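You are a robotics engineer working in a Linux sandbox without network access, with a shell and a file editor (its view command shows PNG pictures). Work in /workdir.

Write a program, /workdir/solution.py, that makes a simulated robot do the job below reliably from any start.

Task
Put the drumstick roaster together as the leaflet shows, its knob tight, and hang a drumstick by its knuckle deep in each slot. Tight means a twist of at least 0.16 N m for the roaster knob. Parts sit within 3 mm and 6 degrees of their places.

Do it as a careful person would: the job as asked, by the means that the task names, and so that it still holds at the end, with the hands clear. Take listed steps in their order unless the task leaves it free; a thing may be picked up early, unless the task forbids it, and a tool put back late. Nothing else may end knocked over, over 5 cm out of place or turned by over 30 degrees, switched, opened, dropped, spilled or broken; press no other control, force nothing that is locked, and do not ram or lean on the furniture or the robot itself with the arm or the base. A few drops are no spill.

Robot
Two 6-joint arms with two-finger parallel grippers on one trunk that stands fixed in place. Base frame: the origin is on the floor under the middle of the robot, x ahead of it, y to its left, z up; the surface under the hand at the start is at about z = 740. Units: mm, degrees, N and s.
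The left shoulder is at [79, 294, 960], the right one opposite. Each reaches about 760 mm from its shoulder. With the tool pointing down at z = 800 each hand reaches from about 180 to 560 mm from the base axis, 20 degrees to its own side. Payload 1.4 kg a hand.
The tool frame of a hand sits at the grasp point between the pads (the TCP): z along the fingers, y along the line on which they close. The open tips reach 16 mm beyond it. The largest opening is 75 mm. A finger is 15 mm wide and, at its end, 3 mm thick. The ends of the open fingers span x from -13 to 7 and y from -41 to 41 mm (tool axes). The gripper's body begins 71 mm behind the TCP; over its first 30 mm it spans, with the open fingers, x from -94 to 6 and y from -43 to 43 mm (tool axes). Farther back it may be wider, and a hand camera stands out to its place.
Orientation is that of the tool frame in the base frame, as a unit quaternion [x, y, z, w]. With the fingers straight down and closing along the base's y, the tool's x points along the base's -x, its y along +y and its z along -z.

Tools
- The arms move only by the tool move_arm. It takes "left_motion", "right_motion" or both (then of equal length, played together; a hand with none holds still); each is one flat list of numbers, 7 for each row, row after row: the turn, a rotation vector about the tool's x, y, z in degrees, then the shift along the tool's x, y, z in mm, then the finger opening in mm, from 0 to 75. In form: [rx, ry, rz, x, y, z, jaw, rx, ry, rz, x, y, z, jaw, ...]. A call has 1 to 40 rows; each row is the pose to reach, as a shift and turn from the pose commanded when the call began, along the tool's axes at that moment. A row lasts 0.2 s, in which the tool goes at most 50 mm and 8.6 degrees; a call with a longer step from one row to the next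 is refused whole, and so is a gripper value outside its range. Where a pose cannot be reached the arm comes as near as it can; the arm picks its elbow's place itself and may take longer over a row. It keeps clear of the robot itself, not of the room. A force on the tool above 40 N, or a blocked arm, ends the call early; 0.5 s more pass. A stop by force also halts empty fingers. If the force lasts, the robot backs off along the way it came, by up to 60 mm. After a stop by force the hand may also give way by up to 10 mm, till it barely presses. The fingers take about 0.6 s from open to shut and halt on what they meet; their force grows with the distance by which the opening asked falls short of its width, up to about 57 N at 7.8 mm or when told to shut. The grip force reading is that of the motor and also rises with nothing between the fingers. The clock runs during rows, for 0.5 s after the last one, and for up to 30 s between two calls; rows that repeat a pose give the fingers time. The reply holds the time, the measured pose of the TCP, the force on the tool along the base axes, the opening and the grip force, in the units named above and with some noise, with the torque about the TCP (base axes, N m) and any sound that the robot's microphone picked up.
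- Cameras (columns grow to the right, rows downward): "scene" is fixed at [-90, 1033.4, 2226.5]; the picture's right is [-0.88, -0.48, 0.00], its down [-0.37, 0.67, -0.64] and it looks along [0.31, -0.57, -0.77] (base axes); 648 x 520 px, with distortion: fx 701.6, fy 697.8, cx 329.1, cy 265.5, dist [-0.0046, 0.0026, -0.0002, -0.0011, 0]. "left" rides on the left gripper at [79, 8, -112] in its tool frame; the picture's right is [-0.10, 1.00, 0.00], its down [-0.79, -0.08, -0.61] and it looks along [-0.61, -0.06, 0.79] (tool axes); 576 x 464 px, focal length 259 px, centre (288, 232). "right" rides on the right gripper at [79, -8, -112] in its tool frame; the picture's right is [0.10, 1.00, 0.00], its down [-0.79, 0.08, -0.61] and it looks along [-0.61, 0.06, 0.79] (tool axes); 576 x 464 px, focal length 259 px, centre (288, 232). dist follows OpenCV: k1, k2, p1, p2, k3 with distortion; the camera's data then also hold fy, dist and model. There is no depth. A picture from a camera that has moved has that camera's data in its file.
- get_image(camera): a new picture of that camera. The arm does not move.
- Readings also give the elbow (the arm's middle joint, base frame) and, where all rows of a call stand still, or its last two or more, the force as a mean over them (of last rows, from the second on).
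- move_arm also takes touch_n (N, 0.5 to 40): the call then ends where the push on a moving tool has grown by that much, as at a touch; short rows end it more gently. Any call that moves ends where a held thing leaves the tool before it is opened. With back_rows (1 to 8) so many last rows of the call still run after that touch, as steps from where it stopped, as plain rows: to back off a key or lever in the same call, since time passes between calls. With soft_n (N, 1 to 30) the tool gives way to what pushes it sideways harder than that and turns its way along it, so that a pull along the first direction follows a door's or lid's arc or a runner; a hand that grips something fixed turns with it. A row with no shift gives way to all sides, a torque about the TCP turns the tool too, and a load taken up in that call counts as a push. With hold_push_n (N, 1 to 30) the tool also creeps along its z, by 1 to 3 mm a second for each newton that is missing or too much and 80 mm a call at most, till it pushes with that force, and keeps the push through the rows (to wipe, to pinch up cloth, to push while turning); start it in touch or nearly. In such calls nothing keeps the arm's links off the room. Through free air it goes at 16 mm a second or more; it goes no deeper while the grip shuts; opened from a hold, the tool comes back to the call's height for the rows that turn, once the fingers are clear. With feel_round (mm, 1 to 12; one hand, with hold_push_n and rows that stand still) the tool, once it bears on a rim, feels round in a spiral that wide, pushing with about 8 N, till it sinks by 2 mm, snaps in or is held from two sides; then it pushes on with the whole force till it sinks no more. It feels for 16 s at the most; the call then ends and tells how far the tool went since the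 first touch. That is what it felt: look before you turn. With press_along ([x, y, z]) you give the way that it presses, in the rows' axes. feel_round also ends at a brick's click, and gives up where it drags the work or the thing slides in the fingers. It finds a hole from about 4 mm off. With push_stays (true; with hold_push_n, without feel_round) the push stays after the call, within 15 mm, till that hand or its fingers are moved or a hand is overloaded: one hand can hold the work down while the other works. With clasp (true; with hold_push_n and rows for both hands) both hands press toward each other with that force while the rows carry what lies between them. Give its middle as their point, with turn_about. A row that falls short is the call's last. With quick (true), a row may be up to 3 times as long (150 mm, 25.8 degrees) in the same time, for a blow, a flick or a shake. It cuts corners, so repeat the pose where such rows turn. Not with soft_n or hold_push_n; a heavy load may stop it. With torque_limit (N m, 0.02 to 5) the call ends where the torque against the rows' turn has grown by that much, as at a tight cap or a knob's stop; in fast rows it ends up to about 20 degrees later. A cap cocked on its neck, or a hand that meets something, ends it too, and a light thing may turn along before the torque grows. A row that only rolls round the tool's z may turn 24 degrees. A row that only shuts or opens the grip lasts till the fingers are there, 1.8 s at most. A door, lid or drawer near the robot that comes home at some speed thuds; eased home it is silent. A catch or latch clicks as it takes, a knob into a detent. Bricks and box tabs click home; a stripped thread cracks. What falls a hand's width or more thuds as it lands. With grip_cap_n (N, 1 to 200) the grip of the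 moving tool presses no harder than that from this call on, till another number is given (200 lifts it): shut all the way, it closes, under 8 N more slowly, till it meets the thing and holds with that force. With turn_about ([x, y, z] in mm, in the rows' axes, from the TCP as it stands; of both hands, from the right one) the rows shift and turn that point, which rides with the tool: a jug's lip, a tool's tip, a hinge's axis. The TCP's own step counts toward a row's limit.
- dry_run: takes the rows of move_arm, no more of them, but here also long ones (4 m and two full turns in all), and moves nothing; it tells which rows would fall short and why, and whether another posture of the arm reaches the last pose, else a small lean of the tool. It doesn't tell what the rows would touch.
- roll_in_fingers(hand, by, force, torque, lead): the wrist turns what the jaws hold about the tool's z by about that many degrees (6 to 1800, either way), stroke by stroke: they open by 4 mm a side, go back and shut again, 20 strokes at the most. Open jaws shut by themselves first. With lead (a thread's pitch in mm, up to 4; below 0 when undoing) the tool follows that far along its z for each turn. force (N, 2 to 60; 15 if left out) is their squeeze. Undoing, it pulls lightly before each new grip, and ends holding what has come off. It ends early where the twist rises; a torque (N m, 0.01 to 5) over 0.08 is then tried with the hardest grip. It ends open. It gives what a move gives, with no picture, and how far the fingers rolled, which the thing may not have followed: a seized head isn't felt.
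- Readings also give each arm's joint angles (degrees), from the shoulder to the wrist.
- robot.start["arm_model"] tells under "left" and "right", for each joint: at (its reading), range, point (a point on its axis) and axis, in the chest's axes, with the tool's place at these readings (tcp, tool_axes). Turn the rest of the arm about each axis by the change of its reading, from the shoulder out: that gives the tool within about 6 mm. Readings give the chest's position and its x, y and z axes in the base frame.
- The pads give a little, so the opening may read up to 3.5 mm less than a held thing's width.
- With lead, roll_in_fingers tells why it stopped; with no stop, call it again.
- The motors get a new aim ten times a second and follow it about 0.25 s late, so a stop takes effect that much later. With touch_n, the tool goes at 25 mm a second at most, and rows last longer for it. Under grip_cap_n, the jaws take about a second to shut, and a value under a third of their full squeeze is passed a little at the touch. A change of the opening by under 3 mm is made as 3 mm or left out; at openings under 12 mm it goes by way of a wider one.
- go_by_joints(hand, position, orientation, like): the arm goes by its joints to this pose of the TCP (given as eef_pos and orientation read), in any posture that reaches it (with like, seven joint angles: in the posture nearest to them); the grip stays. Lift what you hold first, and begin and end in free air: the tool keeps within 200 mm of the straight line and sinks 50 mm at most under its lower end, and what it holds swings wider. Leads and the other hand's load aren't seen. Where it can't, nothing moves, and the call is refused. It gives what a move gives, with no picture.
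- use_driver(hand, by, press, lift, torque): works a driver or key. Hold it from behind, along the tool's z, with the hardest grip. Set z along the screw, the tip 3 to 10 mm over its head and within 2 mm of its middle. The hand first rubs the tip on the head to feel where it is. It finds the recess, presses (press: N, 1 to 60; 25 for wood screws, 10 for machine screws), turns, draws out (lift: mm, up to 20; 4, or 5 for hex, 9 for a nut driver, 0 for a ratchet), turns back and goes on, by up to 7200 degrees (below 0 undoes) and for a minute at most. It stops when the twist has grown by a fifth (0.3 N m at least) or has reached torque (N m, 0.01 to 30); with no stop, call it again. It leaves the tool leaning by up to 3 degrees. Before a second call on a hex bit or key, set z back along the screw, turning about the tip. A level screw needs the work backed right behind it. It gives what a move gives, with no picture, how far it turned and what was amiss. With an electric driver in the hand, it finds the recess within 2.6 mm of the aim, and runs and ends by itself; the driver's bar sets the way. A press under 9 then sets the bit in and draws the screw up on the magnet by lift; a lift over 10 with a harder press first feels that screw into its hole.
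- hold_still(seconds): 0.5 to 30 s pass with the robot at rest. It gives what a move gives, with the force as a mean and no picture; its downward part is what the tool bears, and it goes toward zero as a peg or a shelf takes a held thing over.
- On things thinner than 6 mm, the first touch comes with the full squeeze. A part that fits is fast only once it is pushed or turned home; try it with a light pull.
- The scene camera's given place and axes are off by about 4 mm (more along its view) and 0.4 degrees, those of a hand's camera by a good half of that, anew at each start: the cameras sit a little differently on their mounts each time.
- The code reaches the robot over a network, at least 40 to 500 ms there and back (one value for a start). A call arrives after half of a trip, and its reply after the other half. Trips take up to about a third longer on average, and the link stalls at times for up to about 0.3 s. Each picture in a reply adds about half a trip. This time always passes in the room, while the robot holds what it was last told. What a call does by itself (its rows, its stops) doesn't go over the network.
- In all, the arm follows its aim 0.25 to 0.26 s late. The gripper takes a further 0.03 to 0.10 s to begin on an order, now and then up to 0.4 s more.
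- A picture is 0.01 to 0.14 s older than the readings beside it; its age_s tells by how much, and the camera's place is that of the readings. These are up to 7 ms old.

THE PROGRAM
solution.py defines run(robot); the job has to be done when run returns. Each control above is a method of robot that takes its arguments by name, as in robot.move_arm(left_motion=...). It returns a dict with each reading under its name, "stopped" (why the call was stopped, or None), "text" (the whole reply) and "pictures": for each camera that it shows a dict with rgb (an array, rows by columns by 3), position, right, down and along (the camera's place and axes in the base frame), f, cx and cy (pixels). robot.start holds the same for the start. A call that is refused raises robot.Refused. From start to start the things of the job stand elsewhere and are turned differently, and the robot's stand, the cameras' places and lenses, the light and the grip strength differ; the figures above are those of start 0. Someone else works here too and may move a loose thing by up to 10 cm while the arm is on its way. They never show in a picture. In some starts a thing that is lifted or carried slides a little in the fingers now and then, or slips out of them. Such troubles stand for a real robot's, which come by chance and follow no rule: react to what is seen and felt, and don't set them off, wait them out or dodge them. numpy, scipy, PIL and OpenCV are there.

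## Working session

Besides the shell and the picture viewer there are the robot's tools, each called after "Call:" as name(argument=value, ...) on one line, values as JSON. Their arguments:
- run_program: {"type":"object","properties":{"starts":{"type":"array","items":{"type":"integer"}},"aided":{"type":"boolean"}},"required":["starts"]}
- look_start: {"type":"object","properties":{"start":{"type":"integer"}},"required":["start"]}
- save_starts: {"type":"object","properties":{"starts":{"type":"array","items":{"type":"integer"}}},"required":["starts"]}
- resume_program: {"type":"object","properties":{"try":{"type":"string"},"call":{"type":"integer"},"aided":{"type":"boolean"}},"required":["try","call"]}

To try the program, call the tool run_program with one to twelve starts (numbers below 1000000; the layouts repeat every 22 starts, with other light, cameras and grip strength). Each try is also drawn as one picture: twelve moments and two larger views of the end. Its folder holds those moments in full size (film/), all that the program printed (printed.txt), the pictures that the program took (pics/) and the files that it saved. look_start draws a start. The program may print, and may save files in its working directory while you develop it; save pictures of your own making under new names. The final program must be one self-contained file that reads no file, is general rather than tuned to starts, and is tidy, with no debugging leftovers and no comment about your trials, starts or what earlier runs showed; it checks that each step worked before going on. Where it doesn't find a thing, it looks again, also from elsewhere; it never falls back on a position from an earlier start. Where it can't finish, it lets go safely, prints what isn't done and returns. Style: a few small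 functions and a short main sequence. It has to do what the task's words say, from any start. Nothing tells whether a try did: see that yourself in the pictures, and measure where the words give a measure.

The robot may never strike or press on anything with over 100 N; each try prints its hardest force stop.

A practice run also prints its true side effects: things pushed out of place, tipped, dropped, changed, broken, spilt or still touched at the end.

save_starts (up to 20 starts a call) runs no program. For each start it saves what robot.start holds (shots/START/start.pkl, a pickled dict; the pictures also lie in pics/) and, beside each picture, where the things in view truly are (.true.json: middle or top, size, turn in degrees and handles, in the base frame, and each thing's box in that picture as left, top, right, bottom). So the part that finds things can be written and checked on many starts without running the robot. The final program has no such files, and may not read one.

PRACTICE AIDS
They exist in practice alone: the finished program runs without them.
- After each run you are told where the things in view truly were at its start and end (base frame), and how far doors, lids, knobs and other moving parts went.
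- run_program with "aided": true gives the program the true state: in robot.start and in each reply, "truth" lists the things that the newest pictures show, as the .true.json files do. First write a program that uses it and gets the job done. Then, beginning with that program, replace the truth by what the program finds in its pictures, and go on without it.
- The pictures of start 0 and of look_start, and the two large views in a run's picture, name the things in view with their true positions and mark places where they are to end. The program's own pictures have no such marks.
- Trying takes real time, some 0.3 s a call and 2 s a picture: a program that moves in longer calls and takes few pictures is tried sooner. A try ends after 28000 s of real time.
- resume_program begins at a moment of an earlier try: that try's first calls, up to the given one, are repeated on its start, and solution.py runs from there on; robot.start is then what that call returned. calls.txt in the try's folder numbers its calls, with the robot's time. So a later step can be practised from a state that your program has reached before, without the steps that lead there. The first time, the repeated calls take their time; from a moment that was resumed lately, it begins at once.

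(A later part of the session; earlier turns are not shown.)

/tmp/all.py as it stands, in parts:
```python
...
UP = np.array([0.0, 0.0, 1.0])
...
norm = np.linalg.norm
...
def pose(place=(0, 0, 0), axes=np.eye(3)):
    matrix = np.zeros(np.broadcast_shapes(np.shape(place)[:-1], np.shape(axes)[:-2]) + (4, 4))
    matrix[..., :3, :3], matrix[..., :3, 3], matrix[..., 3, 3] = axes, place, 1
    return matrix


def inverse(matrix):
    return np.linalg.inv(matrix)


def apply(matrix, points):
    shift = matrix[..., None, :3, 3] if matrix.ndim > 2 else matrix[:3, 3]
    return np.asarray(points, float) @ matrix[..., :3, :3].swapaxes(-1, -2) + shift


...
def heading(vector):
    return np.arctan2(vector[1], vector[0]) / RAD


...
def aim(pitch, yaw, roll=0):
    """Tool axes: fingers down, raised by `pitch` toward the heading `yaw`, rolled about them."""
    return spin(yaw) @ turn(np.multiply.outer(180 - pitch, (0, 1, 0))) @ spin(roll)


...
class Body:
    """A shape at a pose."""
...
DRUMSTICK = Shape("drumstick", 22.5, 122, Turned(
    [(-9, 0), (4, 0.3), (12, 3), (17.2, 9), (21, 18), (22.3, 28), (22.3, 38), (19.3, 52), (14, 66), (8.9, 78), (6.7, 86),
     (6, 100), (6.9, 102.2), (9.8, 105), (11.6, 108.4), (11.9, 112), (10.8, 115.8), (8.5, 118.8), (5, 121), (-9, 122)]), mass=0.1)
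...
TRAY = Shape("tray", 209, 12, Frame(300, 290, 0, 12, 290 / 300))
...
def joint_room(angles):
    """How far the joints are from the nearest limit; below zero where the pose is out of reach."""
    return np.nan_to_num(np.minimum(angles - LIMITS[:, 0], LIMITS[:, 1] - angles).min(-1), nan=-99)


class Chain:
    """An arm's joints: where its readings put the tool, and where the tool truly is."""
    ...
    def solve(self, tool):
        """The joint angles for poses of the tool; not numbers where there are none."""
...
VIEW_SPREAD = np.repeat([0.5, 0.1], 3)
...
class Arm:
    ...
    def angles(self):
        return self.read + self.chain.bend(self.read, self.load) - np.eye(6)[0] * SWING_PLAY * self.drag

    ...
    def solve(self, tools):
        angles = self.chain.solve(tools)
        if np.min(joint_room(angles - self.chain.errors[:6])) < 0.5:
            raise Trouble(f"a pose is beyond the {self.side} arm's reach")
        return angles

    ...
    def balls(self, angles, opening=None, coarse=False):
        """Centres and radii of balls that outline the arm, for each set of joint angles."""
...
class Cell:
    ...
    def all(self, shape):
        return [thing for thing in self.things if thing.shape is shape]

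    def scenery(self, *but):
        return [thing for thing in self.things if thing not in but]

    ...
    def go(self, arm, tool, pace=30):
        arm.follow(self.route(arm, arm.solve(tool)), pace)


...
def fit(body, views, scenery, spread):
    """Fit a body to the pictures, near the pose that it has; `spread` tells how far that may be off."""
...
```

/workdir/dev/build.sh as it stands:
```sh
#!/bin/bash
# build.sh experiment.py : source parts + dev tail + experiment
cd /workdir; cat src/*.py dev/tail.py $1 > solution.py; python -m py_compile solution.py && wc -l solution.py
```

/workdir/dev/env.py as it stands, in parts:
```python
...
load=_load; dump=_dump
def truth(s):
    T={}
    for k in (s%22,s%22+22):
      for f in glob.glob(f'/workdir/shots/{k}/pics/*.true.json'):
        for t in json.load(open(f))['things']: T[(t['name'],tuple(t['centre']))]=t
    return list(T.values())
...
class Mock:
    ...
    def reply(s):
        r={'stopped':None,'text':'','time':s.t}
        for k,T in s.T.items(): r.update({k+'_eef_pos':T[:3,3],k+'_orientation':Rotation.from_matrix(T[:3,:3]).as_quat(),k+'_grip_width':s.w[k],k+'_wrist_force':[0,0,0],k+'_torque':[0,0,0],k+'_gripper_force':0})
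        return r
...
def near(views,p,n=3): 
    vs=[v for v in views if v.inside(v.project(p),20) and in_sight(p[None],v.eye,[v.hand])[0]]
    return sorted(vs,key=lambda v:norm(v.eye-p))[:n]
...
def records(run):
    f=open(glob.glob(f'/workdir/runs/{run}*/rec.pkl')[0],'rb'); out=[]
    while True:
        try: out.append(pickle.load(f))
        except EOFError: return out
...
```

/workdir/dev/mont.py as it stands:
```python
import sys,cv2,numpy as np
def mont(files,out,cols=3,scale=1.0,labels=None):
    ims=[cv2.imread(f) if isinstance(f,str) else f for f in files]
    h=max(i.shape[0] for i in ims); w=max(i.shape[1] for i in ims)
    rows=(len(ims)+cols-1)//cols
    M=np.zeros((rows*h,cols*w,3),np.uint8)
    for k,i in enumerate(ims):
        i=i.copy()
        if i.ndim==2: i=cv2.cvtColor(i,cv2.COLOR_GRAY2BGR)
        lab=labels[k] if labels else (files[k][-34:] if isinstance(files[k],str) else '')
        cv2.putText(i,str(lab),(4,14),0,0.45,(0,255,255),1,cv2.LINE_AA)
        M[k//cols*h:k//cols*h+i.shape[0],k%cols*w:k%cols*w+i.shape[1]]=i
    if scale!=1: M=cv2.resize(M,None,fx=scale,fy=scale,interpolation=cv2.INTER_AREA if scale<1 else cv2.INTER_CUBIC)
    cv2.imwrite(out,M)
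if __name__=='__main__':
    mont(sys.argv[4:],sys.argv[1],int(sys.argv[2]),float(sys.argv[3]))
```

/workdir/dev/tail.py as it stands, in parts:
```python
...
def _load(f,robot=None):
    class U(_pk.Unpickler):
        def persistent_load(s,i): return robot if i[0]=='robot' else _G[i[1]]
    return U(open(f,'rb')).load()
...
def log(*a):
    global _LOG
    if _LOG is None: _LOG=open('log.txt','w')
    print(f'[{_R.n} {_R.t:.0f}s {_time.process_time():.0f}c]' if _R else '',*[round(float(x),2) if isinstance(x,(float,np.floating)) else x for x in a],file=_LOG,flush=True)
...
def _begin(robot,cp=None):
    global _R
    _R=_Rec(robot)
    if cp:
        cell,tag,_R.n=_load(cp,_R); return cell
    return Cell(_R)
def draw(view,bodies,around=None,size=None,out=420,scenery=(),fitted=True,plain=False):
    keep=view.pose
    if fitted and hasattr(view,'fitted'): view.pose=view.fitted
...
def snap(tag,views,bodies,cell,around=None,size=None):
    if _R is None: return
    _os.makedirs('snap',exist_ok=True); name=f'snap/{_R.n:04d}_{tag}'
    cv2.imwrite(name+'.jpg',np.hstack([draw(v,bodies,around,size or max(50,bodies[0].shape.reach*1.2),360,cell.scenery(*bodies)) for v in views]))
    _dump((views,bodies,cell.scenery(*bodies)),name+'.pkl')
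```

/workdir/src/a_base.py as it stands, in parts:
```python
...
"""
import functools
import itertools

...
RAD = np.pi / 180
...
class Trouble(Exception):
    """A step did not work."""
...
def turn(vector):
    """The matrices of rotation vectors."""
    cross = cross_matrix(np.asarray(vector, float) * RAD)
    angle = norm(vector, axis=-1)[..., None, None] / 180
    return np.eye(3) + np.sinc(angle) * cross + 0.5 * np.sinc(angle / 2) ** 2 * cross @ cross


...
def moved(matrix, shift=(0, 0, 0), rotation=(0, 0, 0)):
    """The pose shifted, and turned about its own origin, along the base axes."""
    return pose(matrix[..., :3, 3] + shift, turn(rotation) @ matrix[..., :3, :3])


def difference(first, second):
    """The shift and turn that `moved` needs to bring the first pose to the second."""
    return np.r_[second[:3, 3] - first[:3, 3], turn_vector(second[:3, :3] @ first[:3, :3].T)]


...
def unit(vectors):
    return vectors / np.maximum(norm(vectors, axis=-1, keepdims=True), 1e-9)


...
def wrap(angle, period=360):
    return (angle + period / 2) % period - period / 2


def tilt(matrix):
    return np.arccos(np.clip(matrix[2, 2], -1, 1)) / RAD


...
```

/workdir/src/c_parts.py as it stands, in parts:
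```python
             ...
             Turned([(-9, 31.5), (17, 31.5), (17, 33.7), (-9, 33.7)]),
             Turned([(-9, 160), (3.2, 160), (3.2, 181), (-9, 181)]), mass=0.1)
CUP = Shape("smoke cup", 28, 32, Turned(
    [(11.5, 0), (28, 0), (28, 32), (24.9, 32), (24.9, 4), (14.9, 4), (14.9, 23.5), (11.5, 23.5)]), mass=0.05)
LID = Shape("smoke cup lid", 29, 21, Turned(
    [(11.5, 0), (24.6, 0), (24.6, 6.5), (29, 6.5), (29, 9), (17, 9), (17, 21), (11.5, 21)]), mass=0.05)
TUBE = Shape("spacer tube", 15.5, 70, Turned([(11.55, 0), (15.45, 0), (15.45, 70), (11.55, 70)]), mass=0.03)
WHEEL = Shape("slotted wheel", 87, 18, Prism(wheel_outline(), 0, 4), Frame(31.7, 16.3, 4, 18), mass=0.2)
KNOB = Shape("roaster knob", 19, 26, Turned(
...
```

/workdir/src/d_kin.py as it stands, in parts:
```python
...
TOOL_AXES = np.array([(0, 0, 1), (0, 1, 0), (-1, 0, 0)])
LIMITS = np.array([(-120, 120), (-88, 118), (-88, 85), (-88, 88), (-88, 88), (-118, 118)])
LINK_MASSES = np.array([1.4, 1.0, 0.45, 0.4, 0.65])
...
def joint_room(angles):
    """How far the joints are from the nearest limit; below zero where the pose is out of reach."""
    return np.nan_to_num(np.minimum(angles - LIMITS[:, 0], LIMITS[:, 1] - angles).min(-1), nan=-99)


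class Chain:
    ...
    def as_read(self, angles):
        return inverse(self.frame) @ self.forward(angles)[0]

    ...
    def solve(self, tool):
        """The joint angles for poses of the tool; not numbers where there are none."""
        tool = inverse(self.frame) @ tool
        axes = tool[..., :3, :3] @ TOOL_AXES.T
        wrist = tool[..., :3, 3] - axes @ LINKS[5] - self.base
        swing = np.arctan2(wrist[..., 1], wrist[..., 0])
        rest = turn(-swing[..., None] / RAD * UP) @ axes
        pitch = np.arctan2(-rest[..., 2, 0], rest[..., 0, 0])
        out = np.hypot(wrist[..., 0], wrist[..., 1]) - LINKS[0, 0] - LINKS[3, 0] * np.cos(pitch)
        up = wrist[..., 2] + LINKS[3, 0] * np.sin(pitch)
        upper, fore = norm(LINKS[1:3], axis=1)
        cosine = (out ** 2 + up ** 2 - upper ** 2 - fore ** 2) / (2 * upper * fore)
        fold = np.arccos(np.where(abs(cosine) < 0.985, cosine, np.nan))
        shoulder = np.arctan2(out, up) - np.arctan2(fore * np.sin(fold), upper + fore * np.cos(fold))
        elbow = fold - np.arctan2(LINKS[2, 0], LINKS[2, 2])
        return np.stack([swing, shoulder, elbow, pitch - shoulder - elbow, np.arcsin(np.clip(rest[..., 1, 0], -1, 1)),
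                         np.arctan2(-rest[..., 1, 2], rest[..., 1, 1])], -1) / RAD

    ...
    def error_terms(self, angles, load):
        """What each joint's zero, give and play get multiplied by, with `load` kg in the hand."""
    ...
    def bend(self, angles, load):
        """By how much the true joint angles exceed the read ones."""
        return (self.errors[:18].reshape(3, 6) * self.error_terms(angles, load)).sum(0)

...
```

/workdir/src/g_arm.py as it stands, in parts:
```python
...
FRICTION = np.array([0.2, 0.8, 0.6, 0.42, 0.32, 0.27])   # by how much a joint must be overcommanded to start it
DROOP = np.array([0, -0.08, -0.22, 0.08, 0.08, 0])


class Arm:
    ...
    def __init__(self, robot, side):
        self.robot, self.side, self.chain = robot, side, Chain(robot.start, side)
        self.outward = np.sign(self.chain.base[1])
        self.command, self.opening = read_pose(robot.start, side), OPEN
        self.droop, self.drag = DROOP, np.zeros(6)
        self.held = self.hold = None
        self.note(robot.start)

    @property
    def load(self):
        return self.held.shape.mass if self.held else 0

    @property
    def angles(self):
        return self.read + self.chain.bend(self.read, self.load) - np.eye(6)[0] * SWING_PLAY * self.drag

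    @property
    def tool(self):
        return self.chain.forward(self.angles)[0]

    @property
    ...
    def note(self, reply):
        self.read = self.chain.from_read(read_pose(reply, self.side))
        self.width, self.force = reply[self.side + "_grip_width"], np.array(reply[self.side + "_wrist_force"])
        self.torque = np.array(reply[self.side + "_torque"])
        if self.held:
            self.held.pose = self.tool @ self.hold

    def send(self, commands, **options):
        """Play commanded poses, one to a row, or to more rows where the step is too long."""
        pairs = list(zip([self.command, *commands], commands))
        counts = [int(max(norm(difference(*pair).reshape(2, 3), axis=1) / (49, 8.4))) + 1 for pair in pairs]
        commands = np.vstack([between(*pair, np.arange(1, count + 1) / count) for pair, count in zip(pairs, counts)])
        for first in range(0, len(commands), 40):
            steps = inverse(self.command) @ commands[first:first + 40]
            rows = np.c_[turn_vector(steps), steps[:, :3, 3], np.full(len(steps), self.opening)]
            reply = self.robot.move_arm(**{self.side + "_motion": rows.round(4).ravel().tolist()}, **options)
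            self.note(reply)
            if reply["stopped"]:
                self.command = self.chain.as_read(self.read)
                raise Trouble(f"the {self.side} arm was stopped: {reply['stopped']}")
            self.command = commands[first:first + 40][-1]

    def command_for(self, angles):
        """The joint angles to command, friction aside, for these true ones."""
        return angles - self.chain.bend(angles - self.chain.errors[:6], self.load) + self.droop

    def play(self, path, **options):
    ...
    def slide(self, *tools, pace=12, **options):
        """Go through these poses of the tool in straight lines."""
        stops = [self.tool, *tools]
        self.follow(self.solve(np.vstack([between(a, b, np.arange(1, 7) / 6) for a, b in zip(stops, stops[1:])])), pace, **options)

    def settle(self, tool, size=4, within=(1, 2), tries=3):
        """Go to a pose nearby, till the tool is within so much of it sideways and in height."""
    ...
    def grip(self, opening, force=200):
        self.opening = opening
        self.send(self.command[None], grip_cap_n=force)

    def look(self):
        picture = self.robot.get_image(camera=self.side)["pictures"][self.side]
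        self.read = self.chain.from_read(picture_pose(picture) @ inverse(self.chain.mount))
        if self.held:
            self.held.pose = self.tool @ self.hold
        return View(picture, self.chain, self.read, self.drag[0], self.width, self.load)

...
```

```bash
cd /workdir && cat > dev/t18.py <<'EOF'
exec(open('/workdir/dev/env.py').read())
for run in ('017_start13','018_start4'):
  R=records(run)
  for n,(name,k,r) in enumerate(R):
    L=[l for l in r['text'].split('\n') if not any(l.startswith(s+x) for s in('left','right') for x in ('_eef','_ori','_wrist','_tor','_grip','_joint','_elbow')) and not l.startswith(('time','chest','taken'))]
    if L and n: print(run,n,name,L)
print([k for k in R[3][2]])
R=records('017_start13'); print({k:v for k,v in R[90][2].items() if k not in('text','pictures')})
cell=load('/workdir/runs/017_start13/cp_128.pkl')[0]
a,L=cell.right,cell.left
for coarse in (True,False):
    (c,r),(o,w)=a.balls(a.angles[None],coarse=coarse),L.balls(L.angles[None],coarse=coarse)
    d=norm(c[0][:,None]-o[0],axis=-1)-r[:,None]-w; i,j=np.unravel_index(d.argmin(),d.shape); print(d.min(),i,j,c[0][i],o[0][j],apply(inverse(a.tool),c[0][i]),apply(inverse(L.tool),o[0][j]))
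EOF
python dev/t18.py
```

```text
017_start13 1 move_arm ['left_mean force: [0.54, 0.17, 0.0]', 'right_mean force: [1.27, -0.43, 0.65]', "right joints allow a turn about the tool's z of: [120.0, -120.0]"]
017_start13 2 move_arm ["right joints allow a turn about the tool's z of: [70.0, -170.0]"]
017_start13 4 move_arm ["right joints allow a turn about the tool's z of: [120.0, -120.0]"]
017_start13 6 move_arm ['left_mean force: [0.71, 0.46, 0.11]', 'right_mean force: [1.18, 0.03, -0.12]', "right joints allow a turn about the tool's z of: [120.0, -120.0]"]
017_start13 7 move_arm ["right joints allow a turn about the tool's z of: [120.0, -120.0]"]
017_start13 8 move_arm ["right joints allow a turn about the tool's z of: [120.0, -120.0]"]
017_start13 9 move_arm ["right joints allow a turn about the tool's z of: [120.0, -120.0]"]
017_start13 10 move_arm ["right joints allow a turn about the tool's z of: [120.0, -120.0]"]
017_start13 11 move_arm ['left_mean force: [0.37, 0.36, 0.32]', 'right_mean force: [-0.67, 0.38, 0.18]', "right joints allow a turn about the tool's z of: [120.0, -120.0]"]
017_start13 12 move_arm ["right joints allow a turn about the tool's z of: [120.0, -120.0]"]
017_start13 14 move_arm ["right joints allow a turn about the tool's z of: [110.0, -130.0]"]
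017_start13 15 move_arm ["left joints allow a turn about the tool's z of: [50.0, -180.0]"]
017_start13 18 move_arm ["right joints allow a turn about the tool's z of: [110.0, -130.0]"]
017_start13 19 move_arm ["right joints allow a turn about the tool's z of: [110.0, -130.0]"]
017_start13 20 move_arm ["right joints allow a turn about the tool's z of: [110.0, -130.0]"]
017_start13 21 move_arm ["right joints allow a turn about the tool's z of: [110.0, -130.0]"]
017_start13 24 move_arm ["right joints allow a turn about the tool's z of: [110.0, -130.0]"]
017_start13 25 move_arm ["right joints allow a turn about the tool's z of: [110.0, -130.0]"]
017_start13 26 move_arm ["right joints allow a turn about the tool's z of: [110.0, -130.0]"]
017_start13 27 move_arm ["right joints allow a turn about the tool's z of: [110.0, -130.0]"]
017_start13 28 move_arm ["right joints allow a turn about the tool's z of: [110.0, -130.0]"]
017_start13 29 move_arm ['left_mean force: [-1.28, 0.64, 0.45]', 'right_mean force: [-0.79, 0.04, 1.65]', "right joints allow a turn about the tool's z of: [110.0, -130.0]"]
017_start13 30 move_arm ["right joints allow a turn about the tool's z of: [110.0, -130.0]"]
017_start13 33 move_arm ['left_mean force: [-0.99, 0.67, 0.23]', 'right_mean force: [1.7, 0.2, -0.28]', "right joints allow a turn about the tool's z of: [110.0, -130.0]"]
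017_start13 34 move_arm ["right joints allow a turn about the tool's z of: [170.0, -70.0]"]
017_start13 36 move_arm ["right joints allow a turn about the tool's z of: [40.0, -200.0]"]
017_start13 38 move_arm ['left_mean force: [-0.67, 0.47, 0.01]', 'right_mean force: [-0.46, 0.78, 0.14]', "right joints allow a turn about the tool's z of: [40.0, -200.0]"]
017_start13 39 move_arm ["right joints allow a turn about the tool's z of: [40.0, -200.0]"]
017_start13 40 move_arm ["right joints allow a turn about the tool's z of: [40.0, -200.0]"]
017_start13 41 move_arm ["right joints allow a turn about the tool's z of: [40.0, -200.0]"]
017_start13 42 move_arm ["right joints allow a turn about the tool's z of: [40.0, -200.0]"]
017_start13 43 move_arm ["right joints allow a turn about the tool's z of: [40.0, -200.0]"]
017_start13 44 move_arm ["right joints allow a turn about the tool's z of: [40.0, -200.0]"]
017_start13 45 move_arm ['left_mean force: [-0.75, 0.25, 0.19]', 'right_mean force: [-0.07, -0.17, -0.28]', "right joints allow a turn about the tool's z of: [40.0, -200.0]"]
017_start13 46 move_arm ["right joints allow a turn about the tool's z of: [40.0, -200.0]"]
017_start13 48 move_arm ["right joints allow a turn about the tool's z of: [10.0, -220.0]"]
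017_start13 49 move_arm ["left joints allow a turn about the tool's z of: [70.0, -160.0]"]
017_start13 52 move_arm ["right joints allow a turn about the tool's z of: [10.0, -70.0]"]
017_start13 53 move_arm ["right joints allow a turn about the tool's z of: [10.0, -80.0]"]
017_start13 54 move_arm ["right joints allow a turn about the tool's z of: [10.0, -70.0]"]
017_start13 57 move_arm ["right joints allow a turn about the tool's z of: [10.0, -220.0]"]
017_start13 58 move_arm ["right joints allow a turn about the tool's z of: [10.0, -220.0]"]
017_start13 59 move_arm ["right joints allow a turn about the tool's z of: [10.0, -220.0]"]
017_start13 60 move_arm ["right joints allow a turn about the tool's z of: [10.0, -220.0]"]
017_start13 61 move_arm ["right joints allow a turn about the tool's z of: [10.0, -220.0]"]
017_start13 62 move_arm ['left_mean force: [1.35, -0.6, 0.07]', 'right_mean force: [0.45, -0.08, 0.31]', "right joints allow a turn about the tool's z of: [10.0, -220.0]"]
017_start13 63 move_arm ["right joints allow a turn about the tool's z of: [20.0, -220.0]"]
017_start13 66 move_arm ['left_mean force: [1.3, -0.52, 0.1]', 'right_mean force: [-0.06, 0.07, -0.89]', "right joints allow a turn about the tool's z of: [20.0, -220.0]"]
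017_start13 67 move_arm ["right joints allow a turn about the tool's z of: [40.0, -200.0]"]
017_start13 69 move_arm ["right joints allow a turn about the tool's z of: [200.0, -40.0]"]
017_start13 71 move_arm ['left_mean force: [0.98, -0.48, -0.02]', 'right_mean force: [0.26, 0.11, 0.52]', "right joints allow a turn about the tool's z of: [200.0, -40.0]"]
017_start13 72 move_arm ["right joints allow a turn about the tool's z of: [200.0, -40.0]"]
017_start13 73 move_arm ["right joints allow a turn about the tool's z of: [200.0, -40.0]"]
017_start13 74 move_arm ["right joints allow a turn about the tool's z of: [200.0, -40.0]"]
017_start13 75 move_arm ["right joints allow a turn about the tool's z of: [200.0, -40.0]"]
017_start13 76 move_arm ['left_mean force: [0.87, -0.5, -0.19]', 'right_mean force: [1.43, -0.24, 0.18]', "right joints allow a turn about the tool's z of: [200.0, -40.0]"]
017_start13 77 move_arm ["right joints allow a turn about the tool's z of: [200.0, -40.0]"]
017_start13 79 move_arm ['right hand out of reach, approached as far as the arm can: row 14 (row 14: the arm would meet the other arm; short by 22.0 mm and 4.0 degrees)', "right joints allow a turn about the tool's z of: [220.0, -20.0]"]
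017_start13 80 move_arm ["left joints allow a turn about the tool's z of: [70.0, -170.0]"]
017_start13 83 move_arm ["right joints allow a turn about the tool's z of: [70.0, -20.0]"]
017_start13 84 move_arm ["right joints allow a turn about the tool's z of: [80.0, -20.0]"]
017_start13 85 move_arm ["right joints allow a turn about the tool's z of: [50.0, -10.0]"]
017_start13 86 move_arm ['right hand out of reach, approached as far as the arm can: row 1 (row 1: the arm would meet the other arm; short by 17.0 mm and 2.0 degrees)', "right joints allow a turn about the tool's z of: [0.0, -10.0]"]
017_start13 89 move_arm ['right hand out of reach, approached as far as the arm can: row 2 (row 2: the arm would meet the other arm; short by 10.0 mm and 1.0 degrees)', "right joints allow a turn about the tool's z of: [0.0, -10.0]"]
017_start13 90 move_arm ['right hand out of reach, approached as far as the arm can: row 1 (row 1: the arm would meet the other arm; short by 23.0 mm and 3.0 degrees)', "right joints allow a turn about the tool's z of: [0.0, -10.0]"]
017_start13 91 move_arm ['right hand out of reach, approached as far as the arm can: row 1 (row 1: the arm would meet the other arm; short by 32.0 mm and 3.0 degrees)', "right joints allow a turn about the tool's z of: [0.0, -10.0]"]
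017_start13 92 move_arm ['right hand out of reach, approached as far as the arm can: row 1 (row 1: the arm would meet the other arm; short by 34.0 mm and 3.0 degrees)', "right joints allow a turn about the tool's z of: [0.0, -10.0]"]
017_start13 93 move_arm ['right hand out of reach, approached as far as the arm can: row 1 (row 1: the arm would meet the other arm; short by 25.0 mm and 2.0 degrees)', "right joints allow a turn about the tool's z of: [0.0, -10.0]"]
017_start13 94 move_arm ['right hand out of reach, approached as far as the arm can: row 9 (row 9: the arm would meet the other arm; short by 10.0 mm and 0.0 degrees)', "right joints allow a turn about the tool's z of: [0.0, -10.0]"]
017_start13 95 move_arm ['left_mean force: [1.22, -0.65, 0.22]', 'right_mean force: [0.79, 0.34, -0.36]', "right joints allow a turn about the tool's z of: [0.0, -10.0]"]
017_start13 96 move_arm ['right hand out of reach, approached as far as the arm can: row 2 (row 2: joint 4 at its end (1 is at the shoulder); short by 11.0 mm and 2.0 degrees)', "right joints allow a turn about the tool's z of: [0.0, -20.0]"]
017_start13 99 move_arm ['left_mean force: [1.2, -0.48, 0.16]', 'right_mean force: [-2.22, -0.72, -0.87]', "right joints allow a turn about the tool's z of: [0.0, -20.0]"]
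017_start13 100 move_arm ["right joints allow a turn about the tool's z of: [170.0, -70.0]"]
017_start13 102 move_arm ["right joints allow a turn about the tool's z of: [120.0, -120.0]"]
017_start13 104 move_arm ['left_mean force: [0.84, -0.38, 0.22]', 'right_mean force: [0.61, -1.21, -0.5]', "right joints allow a turn about the tool's z of: [120.0, -120.0]"]
017_start13 105 move_arm ["right joints allow a turn about the tool's z of: [120.0, -120.0]"]
017_start13 106 move_arm ["right joints allow a turn about the tool's z of: [120.0, -120.0]"]
017_start13 107 move_arm ["right joints allow a turn about the tool's z of: [120.0, -120.0]"]
017_start13 108 move_arm ["right joints allow a turn about the tool's z of: [120.0, -120.0]"]
017_start13 109 move_arm ["right joints allow a turn about the tool's z of: [120.0, -120.0]"]
017_start13 110 move_arm ["right joints allow a turn about the tool's z of: [120.0, -120.0]"]
017_start13 111 move_arm ["right joints allow a turn about the tool's z of: [120.0, -120.0]"]
017_start13 112 move_arm ['left_mean force: [0.62, -0.49, 0.01]', 'right_mean force: [-0.18, 0.57, 0.16]', "right joints allow a turn about the tool's z of: [120.0, -120.0]"]
017_start13 113 move_arm ["right joints allow a turn about the tool's z of: [120.0, -120.0]"]
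017_start13 115 move_arm ["right joints allow a turn about the tool's z of: [110.0, -130.0]"]
017_start13 116 move_arm ["left joints allow a turn about the tool's z of: [80.0, -160.0]"]
017_start13 119 move_arm ["right joints allow a turn about the tool's z of: [110.0, -130.0]"]
017_start13 120 move_arm ["right joints allow a turn about the tool's z of: [110.0, -130.0]"]
017_start13 121 move_arm ["right joints allow a turn about the tool's z of: [110.0, -120.0]"]
017_start13 124 move_arm ["right joints allow a turn about the tool's z of: [110.0, -120.0]"]
017_start13 125 move_arm ["right joints allow a turn about the tool's z of: [110.0, -130.0]"]
017_start13 126 move_arm ["right joints allow a turn about the tool's z of: [110.0, -120.0]"]
017_start13 127 move_arm ["right joints allow a turn about the tool's z of: [110.0, -120.0]"]
017_start13 128 move_arm ["right joints allow a turn about the tool's z of: [110.0, -130.0]"]
017_start13 129 move_arm ["right joints allow a turn about the tool's z of: [110.0, -130.0]"]
017_start13 130 move_arm ['left_mean force: [-0.63, 0.4, 0.38]', 'right_mean force: [-0.58, -0.01, 0.29]', "right joints allow a turn about the tool's z of: [110.0, -130.0]"]
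017_start13 131 move_arm ["right joints allow a turn about the tool's z of: [110.0, -130.0]"]
017_start13 134 move_arm ['left_mean force: [-0.6, -0.06, 0.05]', 'right_mean force: [1.53, -0.21, 0.0]', "right joints allow a turn about the tool's z of: [110.0, -130.0]"]
017_start13 135 move_arm ["right joints allow a turn about the tool's z of: [140.0, -100.0]"]
017_start13 137 move_arm ["right joints allow a turn about the tool's z of: [140.0, -100.0]"]
017_start13 139 move_arm ['left_mean force: [-0.61, 0.47, 0.36]', 'right_mean force: [-1.81, 0.57, 0.0]', "right joints allow a turn about the tool's z of: [140.0, -100.0]"]
017_start13 140 move_arm ["right joints allow a turn about the tool's z of: [130.0, -100.0]"]
017_start13 141 move_arm ["right joints allow a turn about the tool's z of: [130.0, -100.0]"]
017_start13 142 move_arm ["right joints allow a turn about the tool's z of: [140.0, -100.0]"]
017_start13 143 move_arm ["right joints allow a turn about the tool's z of: [140.0, -100.0]"]
017_start13 144 move_arm ["right joints allow a turn about the tool's z of: [130.0, -100.0]"]
017_start13 145 move_arm ["right joints allow a turn about the tool's z of: [130.0, -100.0]"]
017_start13 146 move_arm ["right joints allow a turn about the tool's z of: [130.0, -100.0]"]
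017_start13 147 move_arm ['left_mean force: [-0.24, 0.25, 0.16]', 'right_mean force: [-0.83, 0.2, 0.01]', "right joints allow a turn about the tool's z of: [130.0, -100.0]"]
017_start13 148 move_arm ["right joints allow a turn about the tool's z of: [130.0, -100.0]"]
017_start13 150 move_arm ["right joints allow a turn about the tool's z of: [110.0, -130.0]"]
017_start13 151 move_arm ["left joints allow a turn about the tool's z of: [90.0, -140.0]"]
017_start13 154 move_arm ["right joints allow a turn about the tool's z of: [110.0, -120.0]"]
017_start13 155 move_arm ["right joints allow a turn about the tool's z of: [110.0, -120.0]"]
017_start13 156 move_arm ["right joints allow a turn about the tool's z of: [110.0, -120.0]"]
017_start13 157 move_arm ["right joints allow a turn about the tool's z of: [110.0, -120.0]"]
017_start13 160 move_arm ["right joints allow a turn about the tool's z of: [110.0, -120.0]"]
017_start13 161 move_arm ["right joints allow a turn about the tool's z of: [110.0, -120.0]"]
017_start13 162 move_arm ["right joints allow a turn about the tool's z of: [110.0, -120.0]"]
017_start13 163 move_arm ["right joints allow a turn about the tool's z of: [110.0, -120.0]"]
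017_start13 164 move_arm ["right joints allow a turn about the tool's z of: [110.0, -120.0]"]
017_start13 165 move_arm ["right joints allow a turn about the tool's z of: [110.0, -120.0]"]
017_start13 166 move_arm ['left_mean force: [-1.51, 0.81, -0.57]', 'right_mean force: [0.79, 0.75, -2.17]', "right joints allow a turn about the tool's z of: [110.0, -120.0]"]
017_start13 167 move_arm ["right joints allow a turn about the tool's z of: [110.0, -130.0]"]
018_start4 1 move_arm ["left joints allow a turn about the tool's z of: [110.0, -130.0]"]
018_start4 2 move_arm ["right joints allow a turn about the tool's z of: [90.0, -150.0]"]
018_start4 3 move_arm ["left joints allow a turn about the tool's z of: [90.0, -150.0]"]
018_start4 4 dry_run ['every row is in reach']
018_start4 5 move_arm ["right joints allow a turn about the tool's z of: [50.0, 0.0]"]
018_start4 7 move_arm ["right joints allow a turn about the tool's z of: [110.0, -130.0]"]
018_start4 8 move_arm ["left joints allow a turn about the tool's z of: [80.0, -160.0]"]
018_start4 9 move_arm ['right hand out of reach, approached as far as the arm can: row 27 (row 27: joint 4 at its end (1 is at the shoulder); short by 8.0 mm and 0.0 degrees)', "right joints allow a turn about the tool's z of: [70.0, 0.0]"]
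['stopped', 'text', 'time', 'left_eef_pos', 'left_orientation', 'left_wrist_force', 'left_torque', 'left_grip_width', 'left_gripper_force', 'left_joint angles', 'left_elbow', 'right_eef_pos', 'right_orientation', 'right_wrist_force', 'right_torque', 'right_grip_width', 'right_gripper_force', 'right_joint angles', 'right_elbow', "left joints allow a turn about the tool's z of", 'chest position', 'chest axes', 'pictures']
{'stopped': None, 'time': 251.9, 'left_eef_pos': [593.5, -18.4, 965.6], 'left_orientation': [0.612, 0.629, -0.19, 0.441], 'left_wrist_force': [0.1, -1.2, 0.5], 'left_torque': [0.03, 0.06, -0.01], 'left_grip_width': 75.1, 'left_gripper_force': 0.1, 'left_joint angles': [24.4, 46.8, 0.0, 57.5, 26.9, 54.9, -47.6], 'left_elbow': [253.1, 212.1, 1141.0], 'right_eef_pos': [545.0, -191.0, 961.1], 'right_orientation': [0.856, -0.452, 0.225, 0.11], 'right_wrist_force': [-1.0, -1.0, -0.6], 'right_torque': [0.01, -0.01, -0.04], 'right_grip_width': 32.9, 'right_gripper_force': 55.2, 'right_joint angles': [26.4, 44.5, 0.0, 56.7, 73.4, 118.5, -99.3], 'right_elbow': [243.9, -208.7, 1148.0], 'right hand out of reach, approached as far as the arm can': 'row 1 (row 1: the arm would meet the other arm; short by 23.0 mm and 3.0 degrees)', "right joints allow a turn about the tool's z of": [0.0, -10.0], 'chest position': [-0.1, -0.0, 960.0], 'chest axes': [[1.0, 0.0, 0.0], [0.0, 1.0, 0.0], [0.0, 0.0, 1.0]]}
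-13.55331123273325 20 1 [ 520.52  -80.36 1091.  ] [ 562.16    3.11 1046.3 ] [ -36.98  -44.45 -166.3 ] [-42.   0. -75.]
5.639523605493025 241 160 [ 520.52  -80.36 1091.  ] [ 517.6   -29.89 1067.76] [ -36.98  -44.45 -166.3 ] [-86. -40. -75.]
```

```bash
cd /workdir && cat > dev/t19.py <<'EOF'
exec(open('/workdir/dev/env.py').read())
T=truth(0); print([t for t in T if 'drum' in t['name']][0])
for s in range(22):
    T=truth(s); D=[t for t in T if 'drumstick' in t['name'] and 'chicken' in t['name']]
    tr=[t for t in T if t['name']=='sheet pan'][0]; pan=[t for t in T if t['name']=='roaster pan'][0]
    print(s,len(D),'tray',tr['centre'][:2],round(tr['yaw']),'pan',pan['centre'][:2],'dist',sorted(int(np.hypot(t['centre'][0]-60,t['centre'][1]-300)) for t in D)[::-3],'yaw',[int(t['yaw']) for t in D][:8])
ch=Chain(Mock(0).start,'left')
for z in (760,800,860,925,950):
    print(z,[(p,max([r for r in range(200,800,5) if joint_room(ch.solve(pose(ch.base*(1,1,0)+(r,0,z),aim(p,0))))>3],default=0)) for p in (0,10,20,30,40,50,60)])
EOF
python dev/t19.py
```

```text
{'name': 'chicken drumstick', 'centre': [443.0, 401.0, 762.0], 'size': [45.0, 43.0, 122.0], 'yaw': 163.0, 'tilt': 97, 'foot_top_z': [726.0, 798.0], 'box': [228, 241, 276, 267]}
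0 8 tray [549.0, 339.0] -85 pan [536.0, 16.0] dist [595, 528, 397] yaw [163, -14, 159, -14, 164, -20, 167, -18]
1 8 tray [427.0, 148.0] -93 pan [433.0, -153.0] dist [516, 412, 340] yaw [155, -22, 151, -22, 156, -28, 159, -26]
2 8 tray [496.0, 278.0] -115 pan [561.0, -83.0] dist [557, 447, 381] yaw [133, -44, 129, -45, 134, -51, 137, -49]
3 8 tray [514.0, 371.0] -83 pan [570.0, 20.0] dist [566, 496, 368] yaw [165, -12, 161, -12, 166, -18, 169, -16]Traceback (most recent call last):
  File "/workdir/dev/t19.py", line 5, in <module>
    tr=[t for t in T if t['name']=='sheet pan'][0]; pan=[t for t in T if t['name']=='roaster pan'][0]
       ~~~~~~~~~~~~~~~~~~~~~~~~~~~~~~~~~~~~~~~~^^^
IndexError: list index out of range
```

```bash
cd /workdir && sed -i "s/tr=\[t for t in T if t\['name'\]=='sheet pan'\]\[0\]; pan=\[t for t in T if t\['name'\]=='roaster pan'\]\[0\]/Z=[{'centre':[0,0],'yaw':0}]; tr=([t for t in T if t['name']=='sheet pan']+Z)[0]; pan=([t for t in T if t['name']=='roaster pan']+Z)[0]/; s/\[:8\])/[:3])/" dev/t19.py && python dev/t19.py | tail -27
```

```text
0 8 tray [549.0, 339.0] -85 pan [536.0, 16.0] dist [595, 528, 397] yaw [163, -14, 159]
1 8 tray [427.0, 148.0] -93 pan [433.0, -153.0] dist [516, 412, 340] yaw [155, -22, 151]
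2 8 tray [496.0, 278.0] -115 pan [561.0, -83.0] dist [557, 447, 381] yaw [133, -44, 129]
3 8 tray [514.0, 371.0] -83 pan [570.0, 20.0] dist [566, 496, 368] yaw [165, -12, 161]
4 8 tray [0, 0] 0 pan [499.0, -90.0] dist [613, 518, 425] yaw [168, -9, 164]
5 8 tray [465.0, 192.0] -98 pan [545.0, -133.0] dist [531, 449, 338] yaw [151, -26, 147]
6 8 tray [507.0, 322.0] -106 pan [531.0, -18.0] dist [566, 463, 388] yaw [143, -34, 139]
7 8 tray [442.0, 259.0] -89 pan [470.0, -80.0] dist [495, 415, 304] yaw [159, -18, 155]
8 8 tray [0, 0] 0 pan [521.0, -86.0] dist [577, 492, 386] yaw [159, -18, 155]
9 8 tray [459.0, 157.0] -102 pan [498.0, -186.0] dist [536, 454, 344] yaw [146, -31, 142]
10 8 tray [508.0, 327.0] -70 pan [571.0, -39.0] dist [567, 468, 384] yaw [178, 1, 174]
11 8 tray [0, 0] 0 pan [476.0, 12.0] dist [569, 458, 393] yaw [143, -34, 139]
12 8 tray [494.0, 250.0] -86 pan [524.0, -72.0] dist [551, 462, 362] yaw [163, -14, 159]
13 8 tray [0, 0] 0 pan [546.0, -181.0] dist [595, 525, 398] yaw [144, -33, 140]
14 8 tray [533.0, 281.0] -95 pan [558.0, -54.0] dist [581, 508, 383] yaw [153, -24, 149]
15 8 tray [0, 0] 0 pan [515.0, -85.0] dist [578, 502, 381] yaw [149, -28, 145]
16 8 tray [0, 0] 0 pan [482.0, -164.0] dist [583, 479, 405] yaw [160, -17, 156]
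17 8 tray [449.0, 337.0] -89 pan [458.0, 16.0] dist [500, 425, 305] yaw [159, -18, 155]
18 8 tray [0, 0] 0 pan [504.0, -159.0] dist [512, 425, 323] yaw [136, -41, 132]
19 8 tray [0, 0] 0 pan [453.0, -179.0] dist [598, 494, 419] yaw [159, -18, 155]
20 8 tray [510.0, 299.0] -98 pan [533.0, -41.0] dist [562, 480, 370] yaw [150, -27, 146]
21 8 tray [0, 0] 0 pan [554.0, 25.0] dist [536, 453, 345] yaw [157, -20, 153]
760 [(0, 485), (10, 530), (20, 570), (30, 615), (40, 650), (50, 685), (60, 715)]
800 [(0, 480), (10, 525), (20, 565), (30, 610), (40, 650), (50, 685), (60, 720)]
860 [(0, 465), (10, 510), (20, 555), (30, 595), (40, 640), (50, 680), (60, 715)]
925 [(0, 425), (10, 485), (20, 530), (30, 575), (40, 620), (50, 665), (60, 705)]
950 [(0, 405), (10, 470), (20, 520), (30, 565), (40, 610), (50, 655), (60, 695)]
```

```bash
cd /workdir && cat > dev/t20.py <<'EOF'
exec(open('/workdir/dev/env.py').read())
cell=load('/workdir/runs/013_start13/cp_36.pkl')[0]
for b in cell.things:
    if b.shape is DRUMSTICK:
        k=apply(b.pose,UP*111); print('knuckle',k,'axis',b.pose[:3,2],round(heading(b.pose[:3,2])),'dist',round(norm(k[:2]-(60,300))),round(b.support,2))
    else: print(b.shape.name,b.place,round(heading(b.pose[:,0])),round(b.support,2))
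print(cell.scan.top.corners)
tr=cell.all(TRAY)[0]
vs=near(cell.scan.views,tr.middle,2)
cv2.imwrite('/workdir/viz/m1.png',np.hstack([cv2.resize(v.rgb[:,:,::-1],None,fx=1.3,fy=1.3) for v in vs]))
EOF
python dev/t20.py
```

```text
roaster pan [ 549.42 -189.18  740.25] 96 0.63
slotted wheel [ 603.22 -433.51  752.63] 2 0.66
knuckle [448.25 205.71 754.97] axis [-0.25 -0.96 -0.14] -105 dist 400 0.76
knuckle [412.65  67.38 754.62] axis [-0.23 -0.96 -0.15] -103 dist 422 0.75
knuckle [573.27 172.2  755.05] axis [-0.3  -0.94 -0.14] -108 dist 529 0.75
knuckle [632.85 113.44 753.1 ] axis [ 0.32  0.93 -0.17] 71 dist 602 0.75
knuckle [542.89  33.35 755.99] axis [-0.19 -0.97 -0.12] -101 dist 552 0.74
knuckle [665.51 252.61 753.61] axis [ 0.21  0.97 -0.13] 78 dist 607 0.7
knuckle [505.67 148.26 754.16] axis [ 0.32  0.94 -0.14] 71 dist 471 0.69
knuckle [534.98 286.69 755.95] axis [ 0.2   0.97 -0.12] 79 dist 475 0.68
tray [540.28 158.94 739.96] 75 0.62
leaflet [ 890.56 -178.62  740.06] -8 0.73
post holder [ 616.32 -579.18  739.05] 89 0.75
roaster knob [ 507.01 -656.14  740.46] 0 0.73
spacer tube [ 412.54 -634.67  739.98] 0 0.71
smoke cup [ 388.05 -434.11  739.69] 0 0.63
smoke cup lid [ 424.22 -545.32  740.25] 0 0.72
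roaster post [ 465.5  -401.55  738.25] -14 0.61
[[ 336. -778.]
 [ 927. -778.]
 [ 927.  647.]
 [ 336.  647.]]
```

View /workdir/viz/m1.png

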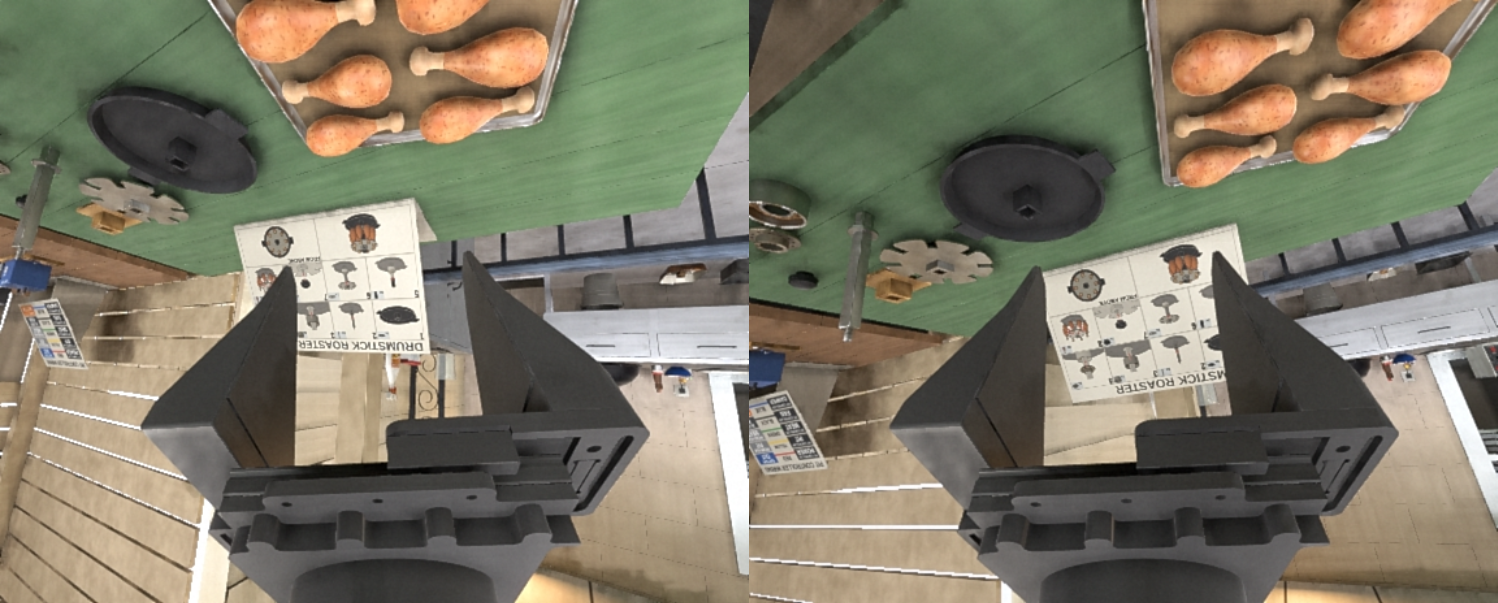

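```bash
cd /workdir && python - <<'EOF'
import re
def sub(f,a,b,n=1):
    s=open(f).read(); assert a in s,(f,a); open(f,'w').write(s.replace(a,b) if n==0 else s.replace(a,b,n))
k='src/d_kin.py'
sub(k,"(-88, 118), (-88, 85)","(-88, 118), (-69, 85)")
sub(k,"return np.nan_to_num(np.minimum(angles - LIMITS[:, 0], LIMITS[:, 1] - angles).min(-1), nan=-99)","return np.minimum(angles - LIMITS[:, 0], LIMITS[:, 1] - angles).min(-1)")
sub(k,"The joint angles for poses of the tool; not numbers where there are none.","The joint angles for poses of the tool; beyond their limits where it is out of reach.")
sub(k,"np.arccos(np.where(abs(cosine) < 0.985, cosine, np.nan))","np.arccos(np.clip(cosine, -1, 1))")
g='src/g_arm.py'
sub(g,"DROOP = np.array([0, -0.08, -0.22, 0.08, 0.08, 0])\n","DROOP = np.array([0, -0.08, -0.22, 0.08, 0.08, 0])\nSOFTNESS = np.array([0.7, 0.7, 0.7, 5, 5, 5])            # how far it yields to each N m\n")
sub(g,"""        self.held = self.hold = None
""","""        self.held, self.hold, self.load = None, None, 0
""")
sub(g,"""    @property
    def load(self):
        return self.held.shape.mass if self.held else 0

""","")
sub(g,"""            if reply["stopped"]:
                self.command = self.chain.as_read(self.read)
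                raise Trouble(f"the {self.side} arm was stopped: {reply['stopped']}")
            self.command = commands[first:first + 40][-1]
""","""            if reply["stopped"] or "out of reach" in reply["text"]:
                log('STOP', reply["stopped"], [l for l in reply["text"].split("\\n") if "out of reach" in l])
                self.anchor()
                raise Trouble(f"the {self.side} arm was stopped: {reply['stopped'] or 'out of reach'}")
            self.command = commands[first:first + 40][-1]

    def anchor(self):
        \"\"\"Make the pose that the arm has the commanded one, after a call that ended somewhere on its way.\"\"\"
        self.command = self.chain.as_read(self.read)
        with contextlib.suppress(self.robot.Refused):
            self.note(self.robot.go_by_joints(hand=self.side, position=self.command[:3, 3].tolist(),
                                              orientation=Rotation.from_matrix(self.command[:3, :3]).as_quat().tolist()))
""")
sub(g,"""        return angles - self.chain.bend(angles - self.chain.errors[:6], self.load) + self.droop
""","""        carried = self.chain.error_terms(angles, self.load)[1] - self.chain.error_terms(angles, 0)[1] if self.load else 0
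        return angles - self.chain.bend(angles - self.chain.errors[:6], self.load) + self.droop - SOFTNESS * carried
""")
sub('src/a_base.py',"import functools\n","import contextlib\nimport functools\n")
c='src/c_parts.py'
sub(c,"(-9, 181)]), mass=0.1)","(-9, 181)]), mass=0.27)")
sub(c,"(11.5, 23.5)]), mass=0.05)","(11.5, 23.5)]), mass=0.12)")
sub(c,"(11.5, 21)]), mass=0.05)","(11.5, 21)]), mass=0.06)")
sub(c,"(11.55, 70)]), mass=0.03)","(11.55, 70)]), mass=0.1)")
sub(c,"18), mass=0.2)","18), mass=0.45)")
sub('dev/tail.py',"cell,tag,_R.n=_load(cp,_R); return cell","cell,tag,_R.n=_load(cp,_R)\n        for a in cell.arms:\n            if 'load' not in a.__dict__: a.load=0; a.droop=DROOP\n        return cell")
EOF
cat > dev/x2.py <<'EOF'
def run(robot):
    cell=_begin(robot,'/workdir/runs/013_start13/cp_36.pkl'); arm=cell.left
    sticks=sorted(cell.all(DRUMSTICK),key=lambda b:norm(apply(b.pose,UP*111)[:2]-(60,300)))
    for body,force in zip(sticks,(3,6,12)):
        def tool_for():
            k=apply(body.pose,UP*111); h=heading(body.pose[:3,2]); h=wrap(h-heading(k-arm.chain.base),180)+heading(k-arm.chain.base)
            return pose(k+UP*9,aim(0,h))
        arm.grip(40)
        cell.go(arm,tool_for()@pose(-70*UP)); v=arm.look(); v.spread=VIEW_SPREAD/20; was=body.pose
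        fit(body,[v],cell.scenery(body),(2,1,2,0.1)); log('fit',body.support,difference(was,body.pose)); snap('pick',[v],[body],cell)
        tool=tool_for(); arm.settle(tool@pose(-25*UP),within=(2,3)); arm.settle(tool,size=2.4,within=(2,2),tries=2); log('at',difference(tool,arm.tool))
        arm.grip(0,force); log('width',arm.width,_R.last['left_gripper_force'])
        k=apply(body.pose,UP*111); d=-unit(body.pose[:3,2]*(1,1,0)); arm.load=0.1
        arc=[moved(tool,d*95*(1-np.cos(a*RAD))+UP*100*np.sin(a*RAD)) for a in (20,40,60,75)]
        arm.slide(*arc,moved(arc[-1],UP*50),pace=10)
        log('lifted',arm.width,_R.last['left_gripper_force'],arm.force)
        def hang(tag):
            v=arm.look(); kk=apply(arm.tool,UP*9); best=None; y=arm.tool[:3,1]
            for a in range(-90,91,12):
                R=turn(y*a); b=Body(DRUMSTICK,pose(kk-R@UP*111,R)); fit(b,[v],[],(3,3,4,0.1))
                if best is None or b.support>best.support: best=b
            log(tag,best.support,'tilt',tilt(best.pose),'knuckle in tool',apply(inverse(arm.tool)@best.pose,UP*111),'axis',best.pose[:3,2]@arm.tool[:3,:3]); snap(tag,[v],[best],cell)
        hang('hang')
        arm.settle(arm.tool,tries=1); hang('shivered')
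        arm.slide(moved(arm.tool,rotation=arm.tool[:3,1]*-25)); hang('pitched')
        arm.slide(moved(arc[-1],UP*30),*arc[::-1],moved(tool,UP*3),pace=10); arm.load=0; arm.grip(40); arm.slide(moved(tool,UP*80))
EOF
dev/build.sh dev/x2.py
```

```text
1535 solution.py
```

Call:
resume_program(try="013_start13", call=36)

```text
start 13: the program crashed; ended at 93 s after 10 calls; force stops 0; side effects: none; picture: runs/019_start13/film.png
truly, at the start (base frame, mm): roaster pan middle [546.0, -181.0, 758.0], turned 95.0 degrees; roaster post middle [465.0, -395.0, 830.0], turned -106.0 degrees; smoke cup middle [388.0, -429.0, 756.0], turned 2.0 degrees; smoke cup lid middle [427.0, -539.0, 750.0], turned 2.0 degrees; spacer tube middle [416.0, -628.0, 775.0], turned -100.0 degrees; slotted wheel middle [606.0, -425.0, 761.0], turned -87.0 degrees; chicken drumstick middle [451.0, 260.0, 762.0], turned 144.0 degrees; chicken drumstick middle [516.0, 244.0, 762.0], turned -33.0 degrees; chicken drumstick middle [581.0, 228.0, 762.0], turned 140.0 degrees; chicken drumstick middle [646.0, 211.0, 762.0], turned -33.0 degrees; chicken drumstick middle [416.0, 122.0, 762.0], turned 145.0 degrees; chicken drumstick middle [481.0, 106.0, 762.0], turned -39.0 degrees; chicken drumstick middle [546.0, 90.0, 762.0], turned 148.0 degrees; chicken drumstick middle [611.0, 74.0, 762.0], turned -37.0 degrees; roaster knob middle [512.0, -649.0, 753.0], turned 142.0 degrees; post holder middle [620.0, -570.0, 759.0], turned -90.0 degrees
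truly, at the end (base frame, mm): roaster pan middle [546.0, -181.0, 758.0], turned 95.0 degrees; roaster post middle [465.0, -395.0, 830.0], turned -106.0 degrees; smoke cup middle [388.0, -429.0, 756.0], turned 2.0 degrees; smoke cup lid middle [427.0, -539.0, 750.0], turned 2.0 degrees; spacer tube middle [416.0, -628.0, 775.0], turned -100.0 degrees; slotted wheel middle [606.0, -425.0, 761.0], turned -87.0 degrees; chicken drumstick middle [436.0, 225.0, 776.0], turned -154.0 degrees; chicken drumstick middle [516.0, 244.0, 762.0], turned -33.0 degrees; chicken drumstick middle [581.0, 228.0, 762.0], turned 140.0 degrees; chicken drumstick middle [646.0, 211.0, 762.0], turned -33.0 degrees; chicken drumstick middle [416.0, 121.0, 762.0], turned 145.0 degrees; chicken drumstick middle [481.0, 106.0, 762.0], turned -39.0 degrees; chicken drumstick middle [546.0, 90.0, 762.0], turned 148.0 degrees; chicken drumstick middle [611.0, 74.0, 762.0], turned -37.0 degrees; roaster knob middle [512.0, -649.0, 753.0], turned 142.0 degrees; sheet pan middle [531.0, 167.0, 746.0], turned -104.0 degrees
Traceback (most recent call last):
  File "solution.py", line 1524, in run
    arm.slide(*arc,moved(arc[-1],UP*50),pace=10)
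    ~~~~~~~~~^^^^^^^^^^^^^^^^^^^^^^^^^^^^^^^^^^^
  File "solution.py", line 858, in slide
    self.follow(self.solve(np.vstack([between(a, b, np.arange(1, 7) / 6) for a, b in zip(stops, stops[1:])])), pace, **options)
    ~~~~~~~~~~~^^^^^^^^^^^^^^^^^^^^^^^^^^^^^^^^^^^^^^^^^^^^^^^^^^^^^^^^^^^^^^^^^^^^^^^^^^^^^^^^^^^^^^^^^^^^^^^^^^^^^^^^^^^^^^^^
  File "solution.py", line 847, in follow
    self.play(np.array([np.interp(marks, way, column) for column in fine.T]).T, **options)
    ~~~~~~~~~^^^^^^^^^^^^^^^^^^^^^^^^^^^^^^^^^^^^^^^^^^^^^^^^^^^^^^^^^^^^^^^^^^^^^^^^^^^^^
  File "solution.py", line 828, in play
    self.send(self.chain.as_read(np.clip(commands + commands[-1:], *LIMITS.T)), **options)
    ~~~~~~~~~^^^^^^^^^^^^^^^^^^^^^^^^^^^^^^^^^^^^^^^^^^^^^^^^^^^^^^^^^^^^^^^^^^^^^^^^^^^^^
  File "solution.py", line 806, in send
    raise Trouble(f"the {self.side} arm was stopped: {reply['stopped'] or 'out of reach'}")
<run_path>.Trouble: the left arm was stopped: stopped in row 20 (left hand): the held thing left the tool; the commanded pose is now the measured one
```

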